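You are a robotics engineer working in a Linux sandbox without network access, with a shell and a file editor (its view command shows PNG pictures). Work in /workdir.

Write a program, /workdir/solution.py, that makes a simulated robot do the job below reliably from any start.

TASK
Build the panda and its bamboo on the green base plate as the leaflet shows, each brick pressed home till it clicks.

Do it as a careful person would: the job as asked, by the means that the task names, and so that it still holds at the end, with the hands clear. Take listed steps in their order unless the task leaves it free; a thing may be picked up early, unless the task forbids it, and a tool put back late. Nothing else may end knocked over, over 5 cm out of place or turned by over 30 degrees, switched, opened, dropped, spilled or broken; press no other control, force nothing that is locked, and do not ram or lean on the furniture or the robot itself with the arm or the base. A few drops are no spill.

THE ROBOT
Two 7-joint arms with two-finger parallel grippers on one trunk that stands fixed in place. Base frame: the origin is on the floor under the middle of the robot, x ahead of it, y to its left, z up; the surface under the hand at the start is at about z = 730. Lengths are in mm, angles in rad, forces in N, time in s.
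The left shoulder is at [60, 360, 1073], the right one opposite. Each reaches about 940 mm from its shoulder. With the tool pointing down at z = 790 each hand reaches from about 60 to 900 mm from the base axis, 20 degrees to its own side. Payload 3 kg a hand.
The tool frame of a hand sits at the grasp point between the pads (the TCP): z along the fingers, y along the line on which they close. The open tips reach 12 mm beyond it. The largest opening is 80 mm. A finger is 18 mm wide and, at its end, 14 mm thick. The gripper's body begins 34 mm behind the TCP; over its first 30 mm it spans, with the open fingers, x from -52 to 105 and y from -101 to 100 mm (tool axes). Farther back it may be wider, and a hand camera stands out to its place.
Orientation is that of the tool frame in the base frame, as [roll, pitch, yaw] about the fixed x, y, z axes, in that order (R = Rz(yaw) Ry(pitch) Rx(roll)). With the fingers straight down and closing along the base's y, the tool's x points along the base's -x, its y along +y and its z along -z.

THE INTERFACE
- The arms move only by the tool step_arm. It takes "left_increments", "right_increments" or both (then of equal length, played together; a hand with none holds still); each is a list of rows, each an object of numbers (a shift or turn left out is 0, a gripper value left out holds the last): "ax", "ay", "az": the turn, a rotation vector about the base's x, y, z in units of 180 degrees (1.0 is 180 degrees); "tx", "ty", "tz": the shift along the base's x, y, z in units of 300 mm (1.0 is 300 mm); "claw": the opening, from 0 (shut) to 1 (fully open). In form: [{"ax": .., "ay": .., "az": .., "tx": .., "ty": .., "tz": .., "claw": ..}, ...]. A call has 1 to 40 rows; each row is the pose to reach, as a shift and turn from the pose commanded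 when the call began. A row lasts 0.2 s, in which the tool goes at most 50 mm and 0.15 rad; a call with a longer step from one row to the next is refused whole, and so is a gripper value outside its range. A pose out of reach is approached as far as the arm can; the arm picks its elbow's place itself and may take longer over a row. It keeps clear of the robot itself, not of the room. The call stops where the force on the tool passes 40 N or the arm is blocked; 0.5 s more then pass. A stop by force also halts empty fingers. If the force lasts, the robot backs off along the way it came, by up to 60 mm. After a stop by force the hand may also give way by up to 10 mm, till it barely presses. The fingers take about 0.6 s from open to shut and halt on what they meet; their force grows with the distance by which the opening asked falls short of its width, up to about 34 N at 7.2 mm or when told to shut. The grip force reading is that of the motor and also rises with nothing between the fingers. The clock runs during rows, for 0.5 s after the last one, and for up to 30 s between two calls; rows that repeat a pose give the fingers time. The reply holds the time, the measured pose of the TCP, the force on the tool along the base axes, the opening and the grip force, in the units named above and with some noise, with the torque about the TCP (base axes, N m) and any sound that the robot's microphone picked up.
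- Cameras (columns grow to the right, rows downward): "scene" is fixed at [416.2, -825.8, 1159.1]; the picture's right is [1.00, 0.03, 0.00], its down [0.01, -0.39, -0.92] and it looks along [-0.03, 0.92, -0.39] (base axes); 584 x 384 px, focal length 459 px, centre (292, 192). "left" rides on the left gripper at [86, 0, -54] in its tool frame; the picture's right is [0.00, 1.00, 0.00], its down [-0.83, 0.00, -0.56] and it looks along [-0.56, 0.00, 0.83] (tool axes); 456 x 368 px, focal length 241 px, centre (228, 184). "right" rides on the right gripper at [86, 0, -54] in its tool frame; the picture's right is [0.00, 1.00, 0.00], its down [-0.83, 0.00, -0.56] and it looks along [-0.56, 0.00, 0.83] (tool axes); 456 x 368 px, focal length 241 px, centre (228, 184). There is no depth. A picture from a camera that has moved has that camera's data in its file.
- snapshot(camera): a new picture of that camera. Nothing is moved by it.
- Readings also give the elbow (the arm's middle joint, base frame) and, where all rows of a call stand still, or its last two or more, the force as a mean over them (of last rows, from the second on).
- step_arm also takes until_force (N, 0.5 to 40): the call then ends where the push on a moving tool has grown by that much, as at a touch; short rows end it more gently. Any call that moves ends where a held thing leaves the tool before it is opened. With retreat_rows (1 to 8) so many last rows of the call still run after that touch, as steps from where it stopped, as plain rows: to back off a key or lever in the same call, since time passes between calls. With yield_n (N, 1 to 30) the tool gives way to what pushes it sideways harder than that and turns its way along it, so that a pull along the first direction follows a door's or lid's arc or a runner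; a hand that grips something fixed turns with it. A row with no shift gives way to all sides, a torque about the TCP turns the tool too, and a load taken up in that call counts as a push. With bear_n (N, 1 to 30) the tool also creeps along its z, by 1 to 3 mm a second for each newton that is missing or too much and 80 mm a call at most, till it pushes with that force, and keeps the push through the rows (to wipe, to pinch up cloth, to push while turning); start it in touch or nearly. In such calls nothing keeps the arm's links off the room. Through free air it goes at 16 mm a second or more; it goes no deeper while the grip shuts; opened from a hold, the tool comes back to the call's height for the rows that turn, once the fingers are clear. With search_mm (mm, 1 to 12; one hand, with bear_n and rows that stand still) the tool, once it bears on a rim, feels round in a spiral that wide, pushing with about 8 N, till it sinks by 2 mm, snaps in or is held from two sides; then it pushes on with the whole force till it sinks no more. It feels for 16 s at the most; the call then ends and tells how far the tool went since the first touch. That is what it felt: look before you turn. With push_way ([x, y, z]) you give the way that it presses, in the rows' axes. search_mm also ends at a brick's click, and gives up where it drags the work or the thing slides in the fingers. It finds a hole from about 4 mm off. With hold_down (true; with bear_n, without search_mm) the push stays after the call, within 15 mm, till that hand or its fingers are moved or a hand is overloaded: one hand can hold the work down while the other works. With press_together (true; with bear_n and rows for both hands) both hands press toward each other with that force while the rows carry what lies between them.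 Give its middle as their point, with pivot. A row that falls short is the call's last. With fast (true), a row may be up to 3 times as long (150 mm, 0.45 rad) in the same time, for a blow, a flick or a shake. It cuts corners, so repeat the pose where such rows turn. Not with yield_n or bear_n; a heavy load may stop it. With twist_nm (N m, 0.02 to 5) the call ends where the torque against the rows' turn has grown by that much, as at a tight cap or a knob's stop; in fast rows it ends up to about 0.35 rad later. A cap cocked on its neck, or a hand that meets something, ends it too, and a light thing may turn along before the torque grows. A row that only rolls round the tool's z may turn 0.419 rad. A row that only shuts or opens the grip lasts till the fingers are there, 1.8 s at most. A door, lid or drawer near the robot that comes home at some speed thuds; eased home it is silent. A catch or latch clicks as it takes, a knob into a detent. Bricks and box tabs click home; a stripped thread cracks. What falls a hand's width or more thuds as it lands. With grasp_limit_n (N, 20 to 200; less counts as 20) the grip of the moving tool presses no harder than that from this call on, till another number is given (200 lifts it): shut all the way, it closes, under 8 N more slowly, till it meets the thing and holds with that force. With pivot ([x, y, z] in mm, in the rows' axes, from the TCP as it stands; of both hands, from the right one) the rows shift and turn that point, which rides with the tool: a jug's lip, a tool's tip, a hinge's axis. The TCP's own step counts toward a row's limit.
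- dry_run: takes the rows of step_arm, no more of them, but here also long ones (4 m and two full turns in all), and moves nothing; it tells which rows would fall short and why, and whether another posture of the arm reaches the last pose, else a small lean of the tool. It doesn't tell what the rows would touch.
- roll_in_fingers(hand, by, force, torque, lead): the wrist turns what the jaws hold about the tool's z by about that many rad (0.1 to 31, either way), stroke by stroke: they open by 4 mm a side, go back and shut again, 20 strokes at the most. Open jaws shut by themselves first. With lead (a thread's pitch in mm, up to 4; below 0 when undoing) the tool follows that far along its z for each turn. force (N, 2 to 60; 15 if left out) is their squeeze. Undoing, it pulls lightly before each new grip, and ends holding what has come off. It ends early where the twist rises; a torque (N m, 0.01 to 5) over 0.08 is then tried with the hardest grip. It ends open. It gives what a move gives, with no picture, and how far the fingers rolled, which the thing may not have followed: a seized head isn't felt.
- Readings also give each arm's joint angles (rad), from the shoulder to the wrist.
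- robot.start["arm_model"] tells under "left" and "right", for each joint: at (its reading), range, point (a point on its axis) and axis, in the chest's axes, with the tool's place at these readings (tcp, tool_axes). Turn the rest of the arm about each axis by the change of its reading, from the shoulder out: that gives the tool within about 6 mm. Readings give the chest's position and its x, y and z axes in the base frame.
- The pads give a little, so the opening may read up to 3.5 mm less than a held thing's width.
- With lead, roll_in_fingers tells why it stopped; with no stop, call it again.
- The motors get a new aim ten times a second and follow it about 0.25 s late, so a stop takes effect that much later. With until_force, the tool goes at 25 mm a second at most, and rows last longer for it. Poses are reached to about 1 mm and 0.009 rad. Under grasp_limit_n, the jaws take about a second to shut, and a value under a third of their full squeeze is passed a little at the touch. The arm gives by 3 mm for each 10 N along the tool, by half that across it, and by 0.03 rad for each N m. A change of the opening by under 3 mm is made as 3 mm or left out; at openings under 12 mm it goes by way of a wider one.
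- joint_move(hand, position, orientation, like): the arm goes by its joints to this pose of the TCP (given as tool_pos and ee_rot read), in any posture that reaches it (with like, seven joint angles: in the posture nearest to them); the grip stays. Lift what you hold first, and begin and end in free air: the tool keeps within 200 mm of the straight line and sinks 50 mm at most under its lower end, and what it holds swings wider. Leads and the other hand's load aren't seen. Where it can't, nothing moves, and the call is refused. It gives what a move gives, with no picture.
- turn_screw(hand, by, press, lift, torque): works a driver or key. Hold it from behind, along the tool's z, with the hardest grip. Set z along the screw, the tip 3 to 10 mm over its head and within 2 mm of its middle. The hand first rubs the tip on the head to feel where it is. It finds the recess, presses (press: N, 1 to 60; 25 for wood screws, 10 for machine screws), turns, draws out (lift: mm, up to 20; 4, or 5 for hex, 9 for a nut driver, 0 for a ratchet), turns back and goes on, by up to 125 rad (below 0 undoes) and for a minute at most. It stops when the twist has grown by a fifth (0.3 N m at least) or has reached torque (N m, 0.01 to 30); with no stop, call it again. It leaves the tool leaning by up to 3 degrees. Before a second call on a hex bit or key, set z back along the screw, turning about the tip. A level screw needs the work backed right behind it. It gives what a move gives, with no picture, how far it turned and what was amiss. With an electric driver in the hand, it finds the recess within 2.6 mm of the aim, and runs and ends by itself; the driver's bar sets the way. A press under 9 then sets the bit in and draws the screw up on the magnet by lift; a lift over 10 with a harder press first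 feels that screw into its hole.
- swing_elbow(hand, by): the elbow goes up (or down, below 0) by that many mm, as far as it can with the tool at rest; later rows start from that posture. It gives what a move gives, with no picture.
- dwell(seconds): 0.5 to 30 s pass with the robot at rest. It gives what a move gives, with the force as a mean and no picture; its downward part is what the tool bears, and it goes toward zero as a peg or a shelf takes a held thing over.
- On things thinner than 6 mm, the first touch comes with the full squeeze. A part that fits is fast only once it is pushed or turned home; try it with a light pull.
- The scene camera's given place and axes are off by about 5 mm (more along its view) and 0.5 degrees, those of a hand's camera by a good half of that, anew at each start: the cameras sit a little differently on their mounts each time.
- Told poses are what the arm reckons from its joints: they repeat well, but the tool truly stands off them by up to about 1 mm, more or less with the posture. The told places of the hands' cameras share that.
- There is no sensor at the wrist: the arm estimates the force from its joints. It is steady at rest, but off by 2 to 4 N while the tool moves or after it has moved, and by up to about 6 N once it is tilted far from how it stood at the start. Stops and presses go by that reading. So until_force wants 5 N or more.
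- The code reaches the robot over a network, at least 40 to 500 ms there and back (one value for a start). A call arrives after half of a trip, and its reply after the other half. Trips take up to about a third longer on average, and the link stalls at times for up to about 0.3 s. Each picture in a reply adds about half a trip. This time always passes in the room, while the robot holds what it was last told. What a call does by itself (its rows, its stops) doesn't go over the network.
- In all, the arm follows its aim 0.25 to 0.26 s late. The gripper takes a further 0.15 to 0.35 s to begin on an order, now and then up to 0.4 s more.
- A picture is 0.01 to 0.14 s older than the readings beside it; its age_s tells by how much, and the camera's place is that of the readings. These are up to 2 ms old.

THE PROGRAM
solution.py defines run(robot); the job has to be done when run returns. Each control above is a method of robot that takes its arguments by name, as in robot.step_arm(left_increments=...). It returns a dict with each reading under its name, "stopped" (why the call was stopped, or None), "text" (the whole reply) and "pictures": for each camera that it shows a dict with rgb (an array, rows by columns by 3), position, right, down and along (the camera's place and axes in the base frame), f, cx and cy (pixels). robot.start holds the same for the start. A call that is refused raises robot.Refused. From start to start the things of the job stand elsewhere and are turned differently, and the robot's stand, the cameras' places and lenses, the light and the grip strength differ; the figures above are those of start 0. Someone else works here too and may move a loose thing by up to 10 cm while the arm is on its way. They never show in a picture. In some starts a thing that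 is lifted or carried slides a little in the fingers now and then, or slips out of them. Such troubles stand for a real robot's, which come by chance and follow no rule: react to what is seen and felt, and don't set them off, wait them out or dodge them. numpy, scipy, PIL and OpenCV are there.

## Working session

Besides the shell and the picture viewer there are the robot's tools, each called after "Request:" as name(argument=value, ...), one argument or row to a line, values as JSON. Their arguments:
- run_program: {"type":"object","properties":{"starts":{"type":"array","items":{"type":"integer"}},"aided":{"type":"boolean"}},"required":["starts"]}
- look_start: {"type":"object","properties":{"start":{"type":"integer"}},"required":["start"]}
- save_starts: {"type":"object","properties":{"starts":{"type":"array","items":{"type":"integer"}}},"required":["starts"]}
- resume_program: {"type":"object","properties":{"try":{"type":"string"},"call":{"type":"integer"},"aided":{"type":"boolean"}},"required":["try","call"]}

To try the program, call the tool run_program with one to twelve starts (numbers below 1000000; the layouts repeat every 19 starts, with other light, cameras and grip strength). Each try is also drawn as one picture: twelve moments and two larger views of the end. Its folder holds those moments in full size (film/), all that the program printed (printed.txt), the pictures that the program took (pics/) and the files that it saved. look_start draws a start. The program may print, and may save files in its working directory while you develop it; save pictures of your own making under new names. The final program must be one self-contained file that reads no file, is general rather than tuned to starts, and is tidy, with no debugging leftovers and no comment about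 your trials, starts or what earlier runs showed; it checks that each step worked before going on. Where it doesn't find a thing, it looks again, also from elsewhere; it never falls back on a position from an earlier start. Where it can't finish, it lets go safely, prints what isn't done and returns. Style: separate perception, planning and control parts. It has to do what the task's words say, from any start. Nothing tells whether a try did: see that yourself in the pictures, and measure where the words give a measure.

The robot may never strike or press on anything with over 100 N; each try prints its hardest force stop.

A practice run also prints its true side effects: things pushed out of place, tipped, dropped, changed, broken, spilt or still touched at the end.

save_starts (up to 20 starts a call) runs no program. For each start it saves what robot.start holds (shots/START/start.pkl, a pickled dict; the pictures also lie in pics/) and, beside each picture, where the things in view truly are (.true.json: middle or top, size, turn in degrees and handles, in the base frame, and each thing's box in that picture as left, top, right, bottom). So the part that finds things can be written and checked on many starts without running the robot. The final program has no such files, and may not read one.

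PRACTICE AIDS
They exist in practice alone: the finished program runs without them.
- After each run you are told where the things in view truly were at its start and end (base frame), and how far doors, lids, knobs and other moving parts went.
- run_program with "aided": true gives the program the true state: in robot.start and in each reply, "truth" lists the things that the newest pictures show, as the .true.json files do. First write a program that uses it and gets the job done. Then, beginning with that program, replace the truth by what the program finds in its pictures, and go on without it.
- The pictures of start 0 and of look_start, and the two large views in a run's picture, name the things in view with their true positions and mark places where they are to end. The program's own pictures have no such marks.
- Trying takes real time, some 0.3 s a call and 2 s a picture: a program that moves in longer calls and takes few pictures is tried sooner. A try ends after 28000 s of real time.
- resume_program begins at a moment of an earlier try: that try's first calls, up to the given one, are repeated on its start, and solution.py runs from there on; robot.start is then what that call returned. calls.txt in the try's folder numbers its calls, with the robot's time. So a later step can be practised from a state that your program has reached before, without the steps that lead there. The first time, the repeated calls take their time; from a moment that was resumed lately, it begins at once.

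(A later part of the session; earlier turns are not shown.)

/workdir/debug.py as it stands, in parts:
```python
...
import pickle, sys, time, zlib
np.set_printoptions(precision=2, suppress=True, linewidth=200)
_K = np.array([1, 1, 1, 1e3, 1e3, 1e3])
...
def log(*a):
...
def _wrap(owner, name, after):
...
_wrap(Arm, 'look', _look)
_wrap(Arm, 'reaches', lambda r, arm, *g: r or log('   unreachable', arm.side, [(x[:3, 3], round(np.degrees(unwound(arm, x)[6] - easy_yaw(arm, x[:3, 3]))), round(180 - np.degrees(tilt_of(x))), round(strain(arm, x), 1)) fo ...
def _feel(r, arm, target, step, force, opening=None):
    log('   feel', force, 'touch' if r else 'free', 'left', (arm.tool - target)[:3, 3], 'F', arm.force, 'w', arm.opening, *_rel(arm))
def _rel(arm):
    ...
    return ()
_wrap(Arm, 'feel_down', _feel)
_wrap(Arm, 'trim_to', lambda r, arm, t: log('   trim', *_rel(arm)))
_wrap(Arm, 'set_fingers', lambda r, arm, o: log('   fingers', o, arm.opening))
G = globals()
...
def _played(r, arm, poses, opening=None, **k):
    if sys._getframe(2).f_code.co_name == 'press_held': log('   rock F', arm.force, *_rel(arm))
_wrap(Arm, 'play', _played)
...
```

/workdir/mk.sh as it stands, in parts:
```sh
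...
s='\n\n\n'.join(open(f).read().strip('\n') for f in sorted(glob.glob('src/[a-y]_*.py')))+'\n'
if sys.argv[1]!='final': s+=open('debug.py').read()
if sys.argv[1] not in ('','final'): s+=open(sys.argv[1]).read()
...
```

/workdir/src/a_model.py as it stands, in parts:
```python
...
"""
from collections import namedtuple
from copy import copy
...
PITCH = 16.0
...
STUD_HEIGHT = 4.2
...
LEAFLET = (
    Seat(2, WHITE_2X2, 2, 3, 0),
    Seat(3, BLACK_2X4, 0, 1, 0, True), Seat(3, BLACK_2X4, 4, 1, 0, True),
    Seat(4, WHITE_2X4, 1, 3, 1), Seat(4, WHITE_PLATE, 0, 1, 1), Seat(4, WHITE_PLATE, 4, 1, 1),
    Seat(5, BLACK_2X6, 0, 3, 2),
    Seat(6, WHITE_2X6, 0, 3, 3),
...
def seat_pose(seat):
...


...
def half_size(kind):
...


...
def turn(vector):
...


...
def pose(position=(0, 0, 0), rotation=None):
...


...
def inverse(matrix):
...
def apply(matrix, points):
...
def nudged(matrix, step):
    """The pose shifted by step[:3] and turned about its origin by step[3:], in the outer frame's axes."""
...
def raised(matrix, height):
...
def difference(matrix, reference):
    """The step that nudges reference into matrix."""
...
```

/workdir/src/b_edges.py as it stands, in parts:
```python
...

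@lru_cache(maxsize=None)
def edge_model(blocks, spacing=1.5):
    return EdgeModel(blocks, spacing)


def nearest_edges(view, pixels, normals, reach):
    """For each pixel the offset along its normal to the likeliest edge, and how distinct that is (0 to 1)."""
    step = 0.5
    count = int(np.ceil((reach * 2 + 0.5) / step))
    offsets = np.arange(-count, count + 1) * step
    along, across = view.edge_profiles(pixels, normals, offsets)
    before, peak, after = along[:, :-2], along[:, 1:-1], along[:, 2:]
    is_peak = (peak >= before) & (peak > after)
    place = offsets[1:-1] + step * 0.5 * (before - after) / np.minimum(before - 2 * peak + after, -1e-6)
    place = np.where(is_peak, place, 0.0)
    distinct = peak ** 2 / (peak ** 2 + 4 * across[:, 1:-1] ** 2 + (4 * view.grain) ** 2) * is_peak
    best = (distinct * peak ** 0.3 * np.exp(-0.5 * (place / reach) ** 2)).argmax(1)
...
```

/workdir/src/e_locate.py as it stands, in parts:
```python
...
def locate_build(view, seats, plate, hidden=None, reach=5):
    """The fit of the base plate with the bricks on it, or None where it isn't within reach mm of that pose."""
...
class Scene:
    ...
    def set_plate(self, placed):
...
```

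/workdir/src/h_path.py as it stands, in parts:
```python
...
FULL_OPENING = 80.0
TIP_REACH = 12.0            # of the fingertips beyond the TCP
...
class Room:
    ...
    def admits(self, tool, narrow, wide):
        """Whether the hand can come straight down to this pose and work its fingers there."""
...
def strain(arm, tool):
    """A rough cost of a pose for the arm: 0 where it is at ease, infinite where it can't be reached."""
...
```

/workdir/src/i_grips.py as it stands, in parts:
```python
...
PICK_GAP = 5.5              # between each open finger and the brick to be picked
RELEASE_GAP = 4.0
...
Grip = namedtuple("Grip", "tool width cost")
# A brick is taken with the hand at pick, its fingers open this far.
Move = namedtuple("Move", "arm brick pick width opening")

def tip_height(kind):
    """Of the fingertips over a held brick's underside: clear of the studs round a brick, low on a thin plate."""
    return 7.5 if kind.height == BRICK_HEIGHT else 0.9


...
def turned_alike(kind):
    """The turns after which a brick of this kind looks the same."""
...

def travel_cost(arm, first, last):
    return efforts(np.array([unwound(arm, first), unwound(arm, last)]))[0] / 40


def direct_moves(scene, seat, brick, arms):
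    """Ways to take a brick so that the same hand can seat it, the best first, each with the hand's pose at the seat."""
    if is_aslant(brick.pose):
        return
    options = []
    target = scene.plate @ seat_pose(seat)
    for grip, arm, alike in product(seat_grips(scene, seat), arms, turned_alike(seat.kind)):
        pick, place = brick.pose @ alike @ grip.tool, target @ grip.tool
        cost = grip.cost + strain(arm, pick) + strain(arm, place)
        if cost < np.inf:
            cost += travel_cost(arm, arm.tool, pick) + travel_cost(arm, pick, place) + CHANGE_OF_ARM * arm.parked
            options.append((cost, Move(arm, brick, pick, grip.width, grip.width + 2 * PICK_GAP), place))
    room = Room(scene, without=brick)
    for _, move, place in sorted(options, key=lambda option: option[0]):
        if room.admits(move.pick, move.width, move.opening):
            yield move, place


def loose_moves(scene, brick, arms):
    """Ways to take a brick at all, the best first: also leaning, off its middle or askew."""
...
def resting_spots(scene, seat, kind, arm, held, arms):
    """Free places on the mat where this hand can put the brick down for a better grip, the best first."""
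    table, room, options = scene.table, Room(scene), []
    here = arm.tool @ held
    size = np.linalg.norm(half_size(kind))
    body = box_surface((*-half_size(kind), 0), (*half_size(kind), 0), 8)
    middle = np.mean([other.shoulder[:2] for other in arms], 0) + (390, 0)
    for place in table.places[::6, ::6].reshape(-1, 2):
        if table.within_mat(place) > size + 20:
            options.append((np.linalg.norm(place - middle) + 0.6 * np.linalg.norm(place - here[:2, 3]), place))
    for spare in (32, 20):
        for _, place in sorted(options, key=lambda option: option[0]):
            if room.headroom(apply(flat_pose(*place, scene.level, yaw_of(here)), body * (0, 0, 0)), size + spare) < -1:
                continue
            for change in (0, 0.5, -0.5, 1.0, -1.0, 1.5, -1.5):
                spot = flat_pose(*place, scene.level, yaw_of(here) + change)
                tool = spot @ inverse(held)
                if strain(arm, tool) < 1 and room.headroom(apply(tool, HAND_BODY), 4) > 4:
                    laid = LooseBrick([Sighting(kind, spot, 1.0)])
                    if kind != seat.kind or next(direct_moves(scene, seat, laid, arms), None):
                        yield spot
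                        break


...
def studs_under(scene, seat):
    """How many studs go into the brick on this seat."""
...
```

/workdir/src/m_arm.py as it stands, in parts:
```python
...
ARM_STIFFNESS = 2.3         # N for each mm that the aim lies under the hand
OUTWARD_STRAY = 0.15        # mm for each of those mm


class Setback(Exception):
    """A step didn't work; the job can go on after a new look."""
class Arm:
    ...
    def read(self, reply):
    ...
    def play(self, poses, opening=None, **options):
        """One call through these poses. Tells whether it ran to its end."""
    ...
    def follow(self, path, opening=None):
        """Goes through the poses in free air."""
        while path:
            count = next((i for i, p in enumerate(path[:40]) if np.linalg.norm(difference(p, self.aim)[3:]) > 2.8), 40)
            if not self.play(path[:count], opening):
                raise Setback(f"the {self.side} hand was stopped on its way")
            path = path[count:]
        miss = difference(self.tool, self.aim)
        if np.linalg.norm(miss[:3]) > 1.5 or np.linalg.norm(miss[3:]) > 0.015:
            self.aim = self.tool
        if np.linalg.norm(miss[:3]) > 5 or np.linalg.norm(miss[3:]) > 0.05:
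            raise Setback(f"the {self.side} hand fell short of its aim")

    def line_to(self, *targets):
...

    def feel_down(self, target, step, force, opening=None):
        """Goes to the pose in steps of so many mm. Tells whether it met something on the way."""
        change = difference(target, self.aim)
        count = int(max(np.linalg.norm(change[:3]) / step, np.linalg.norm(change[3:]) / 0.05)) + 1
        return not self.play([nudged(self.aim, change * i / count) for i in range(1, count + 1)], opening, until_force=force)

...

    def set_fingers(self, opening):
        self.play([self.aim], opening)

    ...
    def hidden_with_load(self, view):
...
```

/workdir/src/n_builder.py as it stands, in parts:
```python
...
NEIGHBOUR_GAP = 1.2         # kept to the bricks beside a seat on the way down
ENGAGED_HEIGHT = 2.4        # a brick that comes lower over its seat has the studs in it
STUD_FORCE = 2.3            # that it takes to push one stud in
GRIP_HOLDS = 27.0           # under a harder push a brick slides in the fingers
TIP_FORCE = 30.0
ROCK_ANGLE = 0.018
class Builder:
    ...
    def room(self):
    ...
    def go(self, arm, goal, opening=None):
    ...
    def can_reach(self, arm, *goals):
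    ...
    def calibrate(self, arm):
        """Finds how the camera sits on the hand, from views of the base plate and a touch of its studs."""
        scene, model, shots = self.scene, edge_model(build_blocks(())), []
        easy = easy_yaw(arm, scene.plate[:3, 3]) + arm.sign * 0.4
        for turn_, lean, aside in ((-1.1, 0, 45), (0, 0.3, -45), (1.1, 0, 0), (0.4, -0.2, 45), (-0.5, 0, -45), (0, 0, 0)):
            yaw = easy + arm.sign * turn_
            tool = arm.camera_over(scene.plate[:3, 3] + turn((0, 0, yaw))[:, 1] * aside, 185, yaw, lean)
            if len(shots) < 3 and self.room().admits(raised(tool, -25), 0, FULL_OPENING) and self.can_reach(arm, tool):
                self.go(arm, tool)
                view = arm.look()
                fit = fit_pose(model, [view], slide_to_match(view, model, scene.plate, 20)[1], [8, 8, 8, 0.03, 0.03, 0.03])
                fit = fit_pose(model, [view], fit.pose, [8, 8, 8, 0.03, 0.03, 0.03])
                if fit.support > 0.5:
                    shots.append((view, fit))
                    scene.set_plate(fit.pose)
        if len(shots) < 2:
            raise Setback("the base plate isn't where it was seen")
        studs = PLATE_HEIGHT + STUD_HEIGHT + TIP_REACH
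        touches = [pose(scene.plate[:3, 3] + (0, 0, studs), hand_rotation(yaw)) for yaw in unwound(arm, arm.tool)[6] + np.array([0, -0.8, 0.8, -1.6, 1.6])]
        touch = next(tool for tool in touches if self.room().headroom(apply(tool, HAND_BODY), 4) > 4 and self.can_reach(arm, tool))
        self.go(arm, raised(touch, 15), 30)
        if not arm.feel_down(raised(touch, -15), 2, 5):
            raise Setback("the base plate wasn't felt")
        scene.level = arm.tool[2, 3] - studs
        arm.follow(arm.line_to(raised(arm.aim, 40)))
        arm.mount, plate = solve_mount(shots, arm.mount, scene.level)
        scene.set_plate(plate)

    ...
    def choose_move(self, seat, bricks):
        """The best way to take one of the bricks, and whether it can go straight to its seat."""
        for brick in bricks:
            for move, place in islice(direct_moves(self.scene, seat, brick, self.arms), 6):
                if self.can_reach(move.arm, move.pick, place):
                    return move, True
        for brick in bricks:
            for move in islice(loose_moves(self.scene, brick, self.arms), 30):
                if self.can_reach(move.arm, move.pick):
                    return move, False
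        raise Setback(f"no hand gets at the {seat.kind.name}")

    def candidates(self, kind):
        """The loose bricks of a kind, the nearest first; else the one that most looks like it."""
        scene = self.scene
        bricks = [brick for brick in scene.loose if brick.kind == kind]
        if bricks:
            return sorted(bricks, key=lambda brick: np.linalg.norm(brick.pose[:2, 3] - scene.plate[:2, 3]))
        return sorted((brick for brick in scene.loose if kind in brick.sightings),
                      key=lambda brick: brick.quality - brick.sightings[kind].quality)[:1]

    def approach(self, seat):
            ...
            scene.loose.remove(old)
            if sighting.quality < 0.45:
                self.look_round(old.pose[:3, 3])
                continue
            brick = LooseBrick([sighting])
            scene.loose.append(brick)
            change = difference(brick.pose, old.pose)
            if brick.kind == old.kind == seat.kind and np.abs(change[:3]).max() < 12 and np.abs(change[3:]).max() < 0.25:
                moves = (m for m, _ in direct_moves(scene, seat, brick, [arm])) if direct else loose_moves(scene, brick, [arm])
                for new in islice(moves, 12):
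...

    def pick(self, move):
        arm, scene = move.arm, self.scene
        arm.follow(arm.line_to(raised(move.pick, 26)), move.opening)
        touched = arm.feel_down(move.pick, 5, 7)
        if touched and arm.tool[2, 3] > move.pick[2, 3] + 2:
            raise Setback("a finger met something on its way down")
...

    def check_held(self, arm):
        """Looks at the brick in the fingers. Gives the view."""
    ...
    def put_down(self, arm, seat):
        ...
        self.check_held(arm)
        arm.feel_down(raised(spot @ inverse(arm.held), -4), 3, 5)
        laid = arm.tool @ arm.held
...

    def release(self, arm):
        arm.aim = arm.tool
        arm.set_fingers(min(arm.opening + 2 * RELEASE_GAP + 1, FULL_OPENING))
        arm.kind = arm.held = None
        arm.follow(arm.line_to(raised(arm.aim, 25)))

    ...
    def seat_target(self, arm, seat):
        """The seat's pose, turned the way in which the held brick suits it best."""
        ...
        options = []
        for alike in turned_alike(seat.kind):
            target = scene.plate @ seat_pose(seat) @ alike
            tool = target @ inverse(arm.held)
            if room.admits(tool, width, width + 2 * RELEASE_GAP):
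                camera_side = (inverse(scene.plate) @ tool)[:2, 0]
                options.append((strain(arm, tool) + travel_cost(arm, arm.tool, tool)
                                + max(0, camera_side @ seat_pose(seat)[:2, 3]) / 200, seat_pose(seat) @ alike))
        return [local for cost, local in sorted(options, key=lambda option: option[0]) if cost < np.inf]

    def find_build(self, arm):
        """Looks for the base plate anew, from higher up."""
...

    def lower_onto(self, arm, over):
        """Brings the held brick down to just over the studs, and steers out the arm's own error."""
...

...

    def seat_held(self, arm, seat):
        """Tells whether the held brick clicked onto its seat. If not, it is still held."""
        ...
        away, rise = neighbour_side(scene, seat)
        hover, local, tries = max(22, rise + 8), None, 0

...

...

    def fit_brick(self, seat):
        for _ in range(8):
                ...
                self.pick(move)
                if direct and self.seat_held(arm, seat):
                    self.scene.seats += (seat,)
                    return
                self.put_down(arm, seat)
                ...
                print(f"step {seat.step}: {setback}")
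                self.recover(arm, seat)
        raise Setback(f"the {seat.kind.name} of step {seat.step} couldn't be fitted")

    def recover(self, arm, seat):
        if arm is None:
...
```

```bash
cd /workdir; sed -n '130,400p' runs/018_start0/log.txt | cut -c1-150 | awk '/unreach/{n++; if(n%12!=1)next} {print}' | grep -v trim | head -70
```

```text
 315.8    unreachable left [(array([521.15, 475.59, 750.86]), 134, 10, np.float64(0.4))]
 315.8  move left white 2x2 plate RELOCATE [514.54 472.63 750.96] w 32.0 lean 10
 329.6  #38 identify white 2x2 plate ->  0.69 [522.19 476.19 734.81] [  1.45  -0.71  -1.48  -8.77   2.85 -10.45]
 329.6  move left white 2x2 plate RELOCATE [525.36 473.84 749.36] w 32.0 lean 12
 334.6  #39 identify white 2x2 plate ->  0.72 [521.36 476.51 734.22] [-0.82  0.32 -0.58  4.99  2.4  -7.36]
 338.4    feel 7 free left [0.25 0.23 0.51] F [0.9 0.5 0.7] w 48.6
 340.3    fingers 0 31.2
 341.3  #40 held 0.63 [  0.68   0.25  -4.65   0.33 210.45  -2.29]
 346.1  #41 held 0.72 [ 0.28  0.05 -0.34 -0.51 -0.04 -1.61]
 349.7    feel 5 touch left [ 0.14 -0.38  9.59] F [ 0.4 -0.7  1. ] w 31.2
 351.4    fingers 40.2 39.9
 352.4  move left white 2x2 plate direct [406.12  31.66 749.  ] w 32.0 lean 0
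 354.4  #42 identify white 2x2 plate ->  0.85 [405.49  31.66 736.2 ] [-0.63 -0.    0.1   0.05 -0.3  -3.2 ]
 357.9    feel 7 free left [ 0.41  0.64 -0.2 ] F [0.6 0.  1. ] w 42.9
 359.8    fingers 0 30.8
 362.4  #43 held 0.41 [-0.38  0.08 -1.35  0.58  0.01 -0.79]
 362.4  #43 build 0.68 [-0.25 -0.5   0.21  0.73  0.15 -2.83]
 364.1  #44 held 0.43 [-0.2   0.03  0.09  0.5  -0.   -0.62]
 367.1  #45 held 0.49 [ 0.18 -0.01 -0.13  0.69 -0.02 -1.25]
 371.0    feel 5 touch left [ 0.6  -0.18  5.1 ] F [-0.3 -0.5  1. ] w 30.8
 372.2    fingers 39.8 39.9
 373.2  move left white 2x2 plate direct [388.59  -4.21 749.  ] w 32.0 lean 0
 375.2  #46 identify white 2x2 plate ->  0.88 [387.97  -4.32 736.24] [-0.63 -0.11  0.14 -0.01 -0.19  0.92]
 378.8    feel 7 free left [-0.16  0.42 -0.34] F [-0.1  0.1  1.9] w 42.9
 380.7    fingers 0 30.8
 383.2  #47 held 0.57 [-0.59  0.15 -1.19  0.8   0.02 -2.24]
 383.2  #47 build 0.72 [ 0.4   0.04  0.28 -0.24  0.61 -1.73]
 385.0  #48 held 0.67 [ 0.23  0.06 -0.45 -0.01 -0.04 -0.5 ]
 388.0  #49 held 0.73 [ 0.22 -0.01 -0.11  0.16 -0.06 -0.61]
 391.8    feel 5 touch left [-0.89  0.65  5.79] F [ 0.6 -0.1  1.2] w 30.8
 393.5    fingers 39.8 39.5
 394.5  move left white 2x2 plate direct [405.12  32.67 749.  ] w 32.0 lean 0
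 396.5  #50 identify white 2x2 plate ->  0.82 [405.93  32.46 736.24] [ 0.82 -0.21  0.14 -0.04 -0.2   0.38]
 400.2    feel 7 free left [ 0.67 -0.36 -0.14] F [0.3 0.6 1.2] w 42.6
 402.1    fingers 0 30.8
 404.4  #51 held 0.57 [-0.53  0.18  0.05  0.7  -0.01 -1.91]
 404.4  #51 build 0.71 [-0.13  0.06  0.35  0.46  0.44  1.12]
 407.7    feel 7 free left [-0.64  0.22  0.08] F [-0.5  0.2  0.9] w 30.8 rel [-0.54 -0.09 10.58] [ 0.21 -2.29  1.46]
 411.6    HEARD click
 414.0    feel 18.2 touch left [ 0.86 -0.6  14.96] F [0.3 0.3 2.6] w 30.8 rel [ 0.24 -0.22  6.18] [-4.79  0.9  -0.55]
 415.4    fingers 39.8 39.5
 416.4 == seat 5 white 2x2 plate cpu 41 call 289
 420.4  move right white 2x6 brick RELOCATE [ 611.49 -286.7   755.75] w 32.0 lean 10
 424.7  #52 identify white 2x6 brick ->  0.83 [ 613.23 -287.2   736.26] [ 0.72 -0.19 -0.09  0.61  0.02 -2.69]
 424.7  move right white 1x2 brick direct [ 378.77 -141.61  755.65] w 32.0 lean 0
 428.1  #53 identify white 1x2 brick ->  0.79 [ 378.21 -141.09  736.09] [-0.55  0.52 -0.06  0.17 -0.14 -5.31]
 428.1  move right white 1x2 brick direct [299.34 387.87 755.6 ] w 32.0 lean 0
 432.6  #54 identify white 1x2 brick ->  0.83 [299.26 386.66 735.99] [-0.08 -1.21 -0.11 -0.08 -0.03 -7.18]
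 463.2 stock 13 of 14 G2x2(515 -352 736 q2.4) W1x2(378 -140 735 q2.3) W2x6(355 -229 736 q2.3) W1x2(299 387 736 q2.3) B2x2(288 -137 736 q2.2) G2x2(638 
 463.2  move left white 2x2 plate direct [340.86 539.71 743.  ] w 32.0 lean 0
 472.4  #63 identify white 2x2 plate -> white 2x2 brick 0.79 [341.06 532.8  730.24] [ 0.2  -6.92  0.13  0.08 -0.4  -3.78]
 476.3  move right white 2x6 brick RELOCATE [ 611.78 -286.69  755.8 ] w 32.0 lean 10
 480.0  #64 identify white 2x6 brick ->  0.85 [ 612.96 -287.64  736.04] [ 0.16 -0.64 -0.35  0.43  0.11 -0.13]
 480.0  move right white 1x2 brick direct [ 376.34 -142.68  755.42] w 32.0 lean 0
 483.5  #65 identify white 1x2 brick ->  0.78 [ 378.64 -141.31  736.1 ] [-0.01 -0.55  0.18  0.01 -0.04  9.81]
 483.5  move right white 1x2 brick direct [299.6  387.76 755.62] w 32.0 lean 0
 488.1  #66 identify white 1x2 brick ->  0.83 [299.45 386.48 735.98] [ -0.15  -1.27  -0.14  -0.09  -0.13 -10.78]
 517.8 stock 13 of 14 G2x2(515 -352 736 q2.3) W1x2(378 -140 736 q2.3) W2x6(355 -228 736 q2.3) B2x2(287 -136 736 q2.2) B2x6(427 -159 736 q2.2) W1x2(299
 517.8  move left white 2x2 plate direct [340.4  538.82 743.01] w 32.0 lean 0
 527.2  #75 identify white 2x2 plate -> white 2x2 brick 0.77 [341.06 532.99 730.27] [ 0.66 -5.83  0.15  0.11 -0.35  1.03]
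 527.2 SETBACK no white 2x2 plate could be made out
 532.0  move right white 2x6 brick RELOCATE [ 611.92 -286.56  755.38] w 32.0 lean 10
 536.5  #76 identify white 2x6 brick ->  0.80 [ 612.91 -286.96  735.98] [-0.04 -0.08  0.01  0.92  0.32 -0.33]
 536.5    unreachable right [(array([299.47, 387.01, 755.69]), -39, 0, np.float64(0.1))]
 546.5  move left white 1x2 brick RELOCATE [300.72 386.75 757.3 ] w 32.0 lean 12
 551.7  #77 identify white 1x2 brick ->  0.82 [299.22 387.77 736.04] [-0.24  0.75 -0.15  0.05 -0.02  0.06]
 555.0  move right white 1x2 brick direct [ 375.96 -142.28  755.55] w 32.0 lean 0
 559.5  #78 identify white 1x2 brick ->  0.73 [ 377.88 -141.29  736.09] [-0.39 -0.94  0.04 -0.02  0.06  1.29]
 583.9 stock 13 of 14 G2x2(514 -352 736 q2.3) W1x2(379 -141 735 q2.2) W2x6(356 -229 736 q2.2) G2x2(637 -168 736 q2.1) B2x2(288 -136 736 q2.2) B2x6(428
 583.9  move left white 2x2 plate direct [340.   539.9  743.01] w 32.0 lean 0
```

```bash
cd /workdir
python3 - <<'EOF'
p='src/m_arm.py'; s=open(p).read()
i=s.index("    def feel_down("); j=s.index("    def set_fingers(")
s=s[:i]+'''    def feel_along(self, targets, step, force, opening=None):
        """Goes through the poses in steps of so many mm. Tells whether it met something on the way."""
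        path = []
        for start, target in zip([self.aim, *targets], targets):
            change = difference(target, start)
            count = int(max(np.linalg.norm(change[:3]) / step, np.linalg.norm(change[3:]) / 0.06)) + 1
            path += [nudged(start, change * i / count) for i in range(1, count + 1)]
        return not self.play(path, opening, until_force=force)

    def bearing(self, touch, force):
        """The aim that bears with this force, given the aim that just touches. The arm gives, and strays outward."""
        inward = np.r_[self.shoulder[:2] - touch[:2, 3], 0]
        return pose((OUTWARD_STRAY * inward / np.linalg.norm(inward) - (0, 0, 1)) * force / ARM_STIFFNESS) @ touch

    def press(self, touch, force):
        """Pushes down till the force is reached, and eases off."""
        if not self.feel_along([touch, self.bearing(touch, force + 10)], 1.6, force):
            self.play([self.tool] * 2)

    def trim_steps(self, target):
        """The change of aim that takes the hand from where it is to the target, in the arm's own smallest steps."""
        steps = difference(target, self.tool) / SMALLEST_STEPS
        return np.trunc(steps + 0.38 * np.sign(steps)) * SMALLEST_STEPS

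'''+s[j:]
s=s.replace("OUTWARD_STRAY = 0.15        # mm for each of those mm\n","OUTWARD_STRAY = 0.15        # mm for each of those mm\nSMALLEST_STEPS = np.array([1, 1, 1, 0.009, 0.009, 0.009])\n")
s=s.replace('''        if np.linalg.norm(miss[:3]) > 1.5 or np.linalg.norm(miss[3:]) > 0.015:
            self.aim = self.tool''','''        if np.linalg.norm(miss[:3]) > 2.5 or np.linalg.norm(miss[3:]) > 0.02:
            self.aim = self.tool''')
open(p,'w').write(s)

p='src/i_grips.py'; s=open(p).read()
s=s.replace("else 0.9\n","else 1.4\n")
open(p,'w').write(s)

p='src/n_builder.py'; s=open(p).read()
s=s.replace("arm.feel_down(raised(touch, -15), 2, 5)","arm.feel_along([raised(touch, -15)], 2, 5)")
s=s.replace('''        arm.follow(arm.line_to(raised(move.pick, 26)), move.opening)
        touched = arm.feel_down(move.pick, 5, 7)
''','''        touched = arm.feel_along([raised(move.pick, 26), move.pick], 5, 7, move.opening)
''')
s=s.replace("arm.feel_down(raised(spot @ inverse(arm.held), -4), 3, 5)","arm.feel_along([raised(spot @ inverse(arm.held), -4)], 3, 5)")
s=s.replace('''        arm.aim = arm.tool
        arm.set_fingers(min(arm.opening + 2 * RELEASE_GAP + 1, FULL_OPENING))''','''        arm.set_fingers(min(arm.opening + 2 * RELEASE_GAP + 1, FULL_OPENING))''')
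s=s.replace("if room.admits(tool, width, width + 2 * RELEASE_GAP):","if room.admits(raised(tool, 2), width, width + 2 * RELEASE_GAP):")
i=s.index("    def lower_onto("); j=s.index("    def seat_held(")
s=s[:i]+'''    def lower_onto(self, arm, home, away):
        """Brings the held brick down to just over the studs, and steers out the arm's own error."""
        tool = home @ inverse(arm.held)
        aside = pose(away * NEIGHBOUR_GAP) @ tool
        if arm.feel_along([raised(aside, arm.tool[2, 3] - tool[2, 3] - 4), raised(aside, 12), raised(tool, 9)], 5, 7):
            raise Setback("the brick met something over its seat")
        for height in (8, 7, 6):
            steps = arm.trim_steps(raised(tool, height))
            if not np.delete(steps, 2).any():
                break
            arm.play([nudged(arm.aim, steps)])

    def press_held(self, arm, seat, home):
        """Presses the held brick straight towards its home pose. If it doesn't sink, rocking eases it onto the studs."""
        def height():
            return (arm.tool @ arm.held - home)[2, 3]

        needed = STUD_FORCE * studs_under(self.scene, seat)
        touch = raised(arm.aim, 2 - height())
        arm.press(touch, np.clip(needed + 10, 16, GRIP_HOLDS))
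        for corner in ((1, 1), (-1, -1), (1, -1), (-1, 1)):
            if arm.clicked or height() < ENGAGED_HEIGHT - 1:
                break
            rocked = home @ pose(rotation=turn(ROCK_ANGLE * np.array([*corner, 0]))) @ inverse(home)
            goal = arm.bearing(raised(rocked @ touch, height() - 2), np.clip(needed + 6, 16, GRIP_HOLDS - 3))
            arm.feel_along([goal], 2.5, 35)
        if arm.aim[2, 3] < arm.tool[2, 3] - 2:
            arm.play([raised(touch, height() - 2)] * 2)
        return height()

    def press_with_fingertips(self, arm, kind, home):
        """Presses on a brick that sits on its studs with the shut fingers, end by end."""
        rotation = arm.tool[:3, :3]
        end = half_size(kind)[0] - PITCH
        for along in (end, -end, 0.0, end, -end):
            spot = apply(home, (along, 0, kind.height + STUD_HEIGHT))
            tool = pose(spot - TIP_REACH * rotation[:, 2], rotation)
            arm.follow(arm.line_to(raised(tool, 10)), 0)
            arm.press(raised(tool, 2), TIP_FORCE)
            arm.follow(arm.line_to(raised(arm.aim, 10)))
            if arm.clicked:
                break

'''+s[j:]
i=s.index("        hover, local, tries"); j=s.index("    def fit_brick(")
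s=s[:i]+'''        hover, local = max(22, rise + 8), None
        for _ in range(7):
            options = self.seat_target(arm, seat)
            if not any(option is local for option in options):
                local = next((o for o in options if self.can_reach(arm, scene.plate @ o @ inverse(arm.held))), None)
                if local is None:
                    return False
            over = pose(away * NEIGHBOUR_GAP + (0, 0, hover)) @ scene.plate @ local @ inverse(arm.held)
            if np.linalg.norm(difference(over, arm.tool)[:3]) > 5:
                self.go(arm, over)
            view = self.check_held(arm)
            fit = locate_build(view, scene.seats, scene.plate, arm.hidden_with_load(view))
            if fit is None:
                self.find_build(arm)
                local = None
                continue
            scene.set_plate(fit.pose)
            if not any(option is local for option in self.seat_target(arm, seat)):
                continue
            home = fit.pose @ local
            arm.clicked = False
            self.lower_onto(arm, home, away)
            height = self.press_held(arm, seat, home)
            if arm.clicked or height < ENGAGED_HEIGHT:
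                scene.seats += (seat,)
                self.release(arm)
                if not arm.clicked:
                    self.press_with_fingertips(arm, seat.kind, home)
                if not arm.clicked:
                    raise Setback("the brick didn't click")
                return True
            arm.follow(arm.line_to(raised(arm.aim, hover - height)))
        return False

'''+s[j:]
s=s.replace('''                if direct and self.seat_held(arm, seat):
                    self.scene.seats += (seat,)
                    return''','''                if direct and self.seat_held(arm, seat):
                    return''')
s=s.replace('''                self.recover(arm, seat)
''','''                self.recover(arm, seat)
                if seat in self.scene.seats:
                    return
''')
s=s.replace('''            return
        arm.aim = arm.tool
''','''            return
''')
s=s.replace('''        for alike in turned_alike(seat.kind):
            target = scene.plate @ seat_pose(seat) @ alike
            tool = target @ inverse(arm.held)
''','''        for local in seat_poses(seat):
            tool = scene.plate @ local @ inverse(arm.held)
''').replace("camera_side @ seat_pose(seat)[:2, 3]) / 200, seat_pose(seat) @ alike))","camera_side @ local[:2, 3]) / 200, local))")
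s=s.replace('''            for move, place in islice(direct_moves(self.scene, seat, brick, self.arms), 6):
                if self.can_reach(move.arm, move.pick, place):
                    return move, True
        for brick in bricks:
            for move in islice(loose_moves(self.scene, brick, self.arms), 30):
''','''            for move in islice(unlike(direct_moves(self.scene, seat, brick, self.arms)), 6):
                if self.can_reach(move.arm, move.pick, move.place):
                    return move, True
        for brick in bricks:
            for move in islice(unlike(loose_moves(self.scene, brick, self.arms)), 30):
''')
s=s.replace("moves = (m for m, _ in direct_moves(scene, seat, brick, [arm])) if direct","moves = direct_moves(scene, seat, brick, [arm]) if direct")
s=s.replace('''        return sorted((brick for brick in scene.loose if kind in brick.sightings),
''','''        spare = Counter(brick.kind for brick in scene.loose) - Counter(seat.kind for seat in LEAFLET[len(scene.seats):])
        return sorted((brick for brick in scene.loose if kind in brick.sightings and spare[brick.kind]),
''')
open(p,'w').write(s)

p='src/i_grips.py'; s=open(p).read()
s=s.replace('''# A brick is taken with the hand at pick, its fingers open this far.
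Move = namedtuple("Move", "arm brick pick width opening")''','''# A brick is taken with the hand at pick, its fingers open this far; place is the hand's pose at the seat.
Move = namedtuple("Move", "arm brick pick width opening place", defaults=[None])''')
s=s.replace("the best first, each with the hand's pose at the seat.","the best first.")
s=s.replace("grip.width + 2 * PICK_GAP), place))","grip.width + 2 * PICK_GAP, place)))")
s=s.replace("for _, move, place in sorted","for _, move in sorted").replace("yield move, place","yield move")
s=s.replace('''def travel_cost(''','''@lru_cache(maxsize=None)
def seat_poses(seat):
    return [seat_pose(seat) @ alike for alike in turned_alike(seat.kind)]


def unlike(moves):
    """The moves that ask for another posture than those before them."""
    earlier = []
    for move in moves:
        if not any(move.arm is other.arm and all(a is None or np.linalg.norm(difference(a, b)[3:]) < 0.19 for a, b in
                                                 ((move.pick, other.pick), (move.place, other.place))) for other in earlier):
            earlier.append(move)
            yield move


def travel_cost(''')
open(p,'w').write(s)
p='src/a_model.py'; s=open(p).read()
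s=s.replace("from collections import namedtuple","from collections import Counter, namedtuple")
open(p,'w').write(s)

p='debug.py'; s=open(p).read()
s=s.replace('''def _feel(r, arm, target, step, force, opening=None):
''','''def _feel(r, arm, targets, step, force, opening=None):
    target = targets[-1]
''').replace("'feel_down'","'feel_along'").replace('''_wrap(Arm, 'trim_to', lambda r, arm, t: log('   trim', *_rel(arm)))
''','')
s=s.replace("if sys._getframe(2).f_code.co_name == 'press_held': log('   rock F', arm.force, *_rel(arm))","if sys._getframe(2).f_code.co_name in ('press_held', 'lower_onto', 'press'): log('   ', sys._getframe(2).f_code.co_name, arm.force, *_rel(arm))")
s=s.replace("round(strain(arm, x), 1)","round(float(strain(arm, x)), 1)")
s=s.replace("np.set_printoptions(precision=2","np.set_printoptions(precision=1")
open(p,'w').write(s)
EOF
grep -n "feel_down\|trim_to" src/*; ./res.py 018 4
```

```text
try 018_start0 call 128
```

Request:
resume_program(
  try="018_start0",
  call=128,
)

```text
start 0: the program crashed; ended at 1442 s after 867 calls; force stops 0; side effects: none; picture: runs/020_start0/film.png
truly, at the start (base frame, mm): green base plate middle [515.0, 54.0, 741.0], turned 80.0 degrees; white two-by-two brick middle [341.0, 533.0, 742.0], turned 34.0 degrees; black two-by-four brick middle [335.0, 52.0, 748.0], turned -112.0 degrees; black two-by-four brick middle [626.0, -9.0, 748.0], turned 160.0 degrees; white two-by-two building plate middle [651.0, 280.0, 739.0], turned 8.0 degrees; white two-by-two building plate middle [522.0, 477.0, 740.0], turned -57.0 degrees; white two-by-four brick middle [611.0, 463.0, 748.0], turned -60.0 degrees; black two-by-six brick middle [428.0, -160.0, 748.0], turned -89.0 degrees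; white two-by-six brick middle [356.0, -230.0, 748.0], turned -91.0 degrees; white two-by-two brick middle [391.0, -334.0, 748.0], turned 122.0 degrees; black one-by-two brick middle [492.0, 410.0, 748.0], turned 35.0 degrees; black one-by-two brick middle [412.0, 199.0, 748.0], turned 119.0 degrees; white one-by-two brick middle [378.0, -141.0, 748.0], turned 130.0 degrees; white one-by-two brick middle [300.0, 387.0, 748.0], turned 78.0 degrees; white two-by-six brick middle [613.0, -287.0, 748.0], turned 73.0 degrees; black two-by-two brick middle [288.0, -137.0, 748.0], turned 76.0 degrees
truly, at the end (base frame, mm): green base plate middle [513.0, 45.0, 741.0], turned 81.0 degrees; white two-by-two brick middle [493.0, 16.0, 831.0], turned -9.0 degrees; black two-by-four brick middle [513.0, 45.0, 754.0], turned 171.0 degrees; black two-by-four brick middle [503.0, -18.0, 754.0], turned 171.0 degrees; white two-by-two building plate middle [519.0, -21.0, 767.0], turned -9.0 degrees; white two-by-two building plate middle [529.0, 43.0, 767.0], turned 171.0 degrees; white two-by-four brick middle [492.0, 16.0, 773.0], turned -99.0 degrees; black two-by-six brick middle [493.0, 16.0, 793.0], turned -99.0 degrees; white two-by-six brick middle [493.0, 16.0, 812.0], turned -99.0 degrees; white two-by-two brick middle [492.0, 16.0, 754.0], turned 171.0 degrees; black one-by-two brick middle [406.0, 15.0, 748.0], turned 76.0 degrees; black one-by-two brick middle [489.0, -8.0, 831.0], turned 171.0 degrees; white one-by-two brick middle [378.0, -141.0, 748.0], turned 130.0 degrees; white two-by-six brick middle [613.0, -287.0, 748.0], turned 73.0 degrees; black two-by-two brick middle [288.0, -137.0, 748.0], turned 76.0 degrees; green two-by-two brick middle [639.0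, -168.0, 748.0], turned 120.0 degrees
step 7: the brick met something over its seat
step 7: the left hand was stopped on its way
step 7: the left hand was stopped on its way
Traceback (most recent call last):
  File "solution.py", line 1710, in run
    Builder(robot).build()
    ~~~~~~~~~~~~~~~~~~~~^^
  File "solution.py", line 1704, in build
    self.fit_brick(seat)
    ~~~~~~~~~~~~~~^^^^^^
  File "solution.py", line 1811, in _fb3
    if LEAFLET.index(seat) >= _ST['seats']: _fb2(self, seat)
                                            ~~~~^^^^^^^^^^^^
  File "solution.py", line 1770, in _fb
    _S['ctx'] = seat; _S['fit'] = self.scene.plate; log('== seat', LEAFLET.index(seat), seat.kind.name, 'cpu %.0f' % time.process_time(), 'call', _S['calls']); _fit_brick(self, seat)
                                                                                                                                                                ~~~~~~~~~~^^^^^^^^^^^^
  File "solution.py", line 1688, in fit_brick
    raise Setback(f"the {seat.kind.name} of step {seat.step} couldn't be fitted")
<run_path>.Setback: the black 1x2 brick of step 7 couldn't be fitted
```

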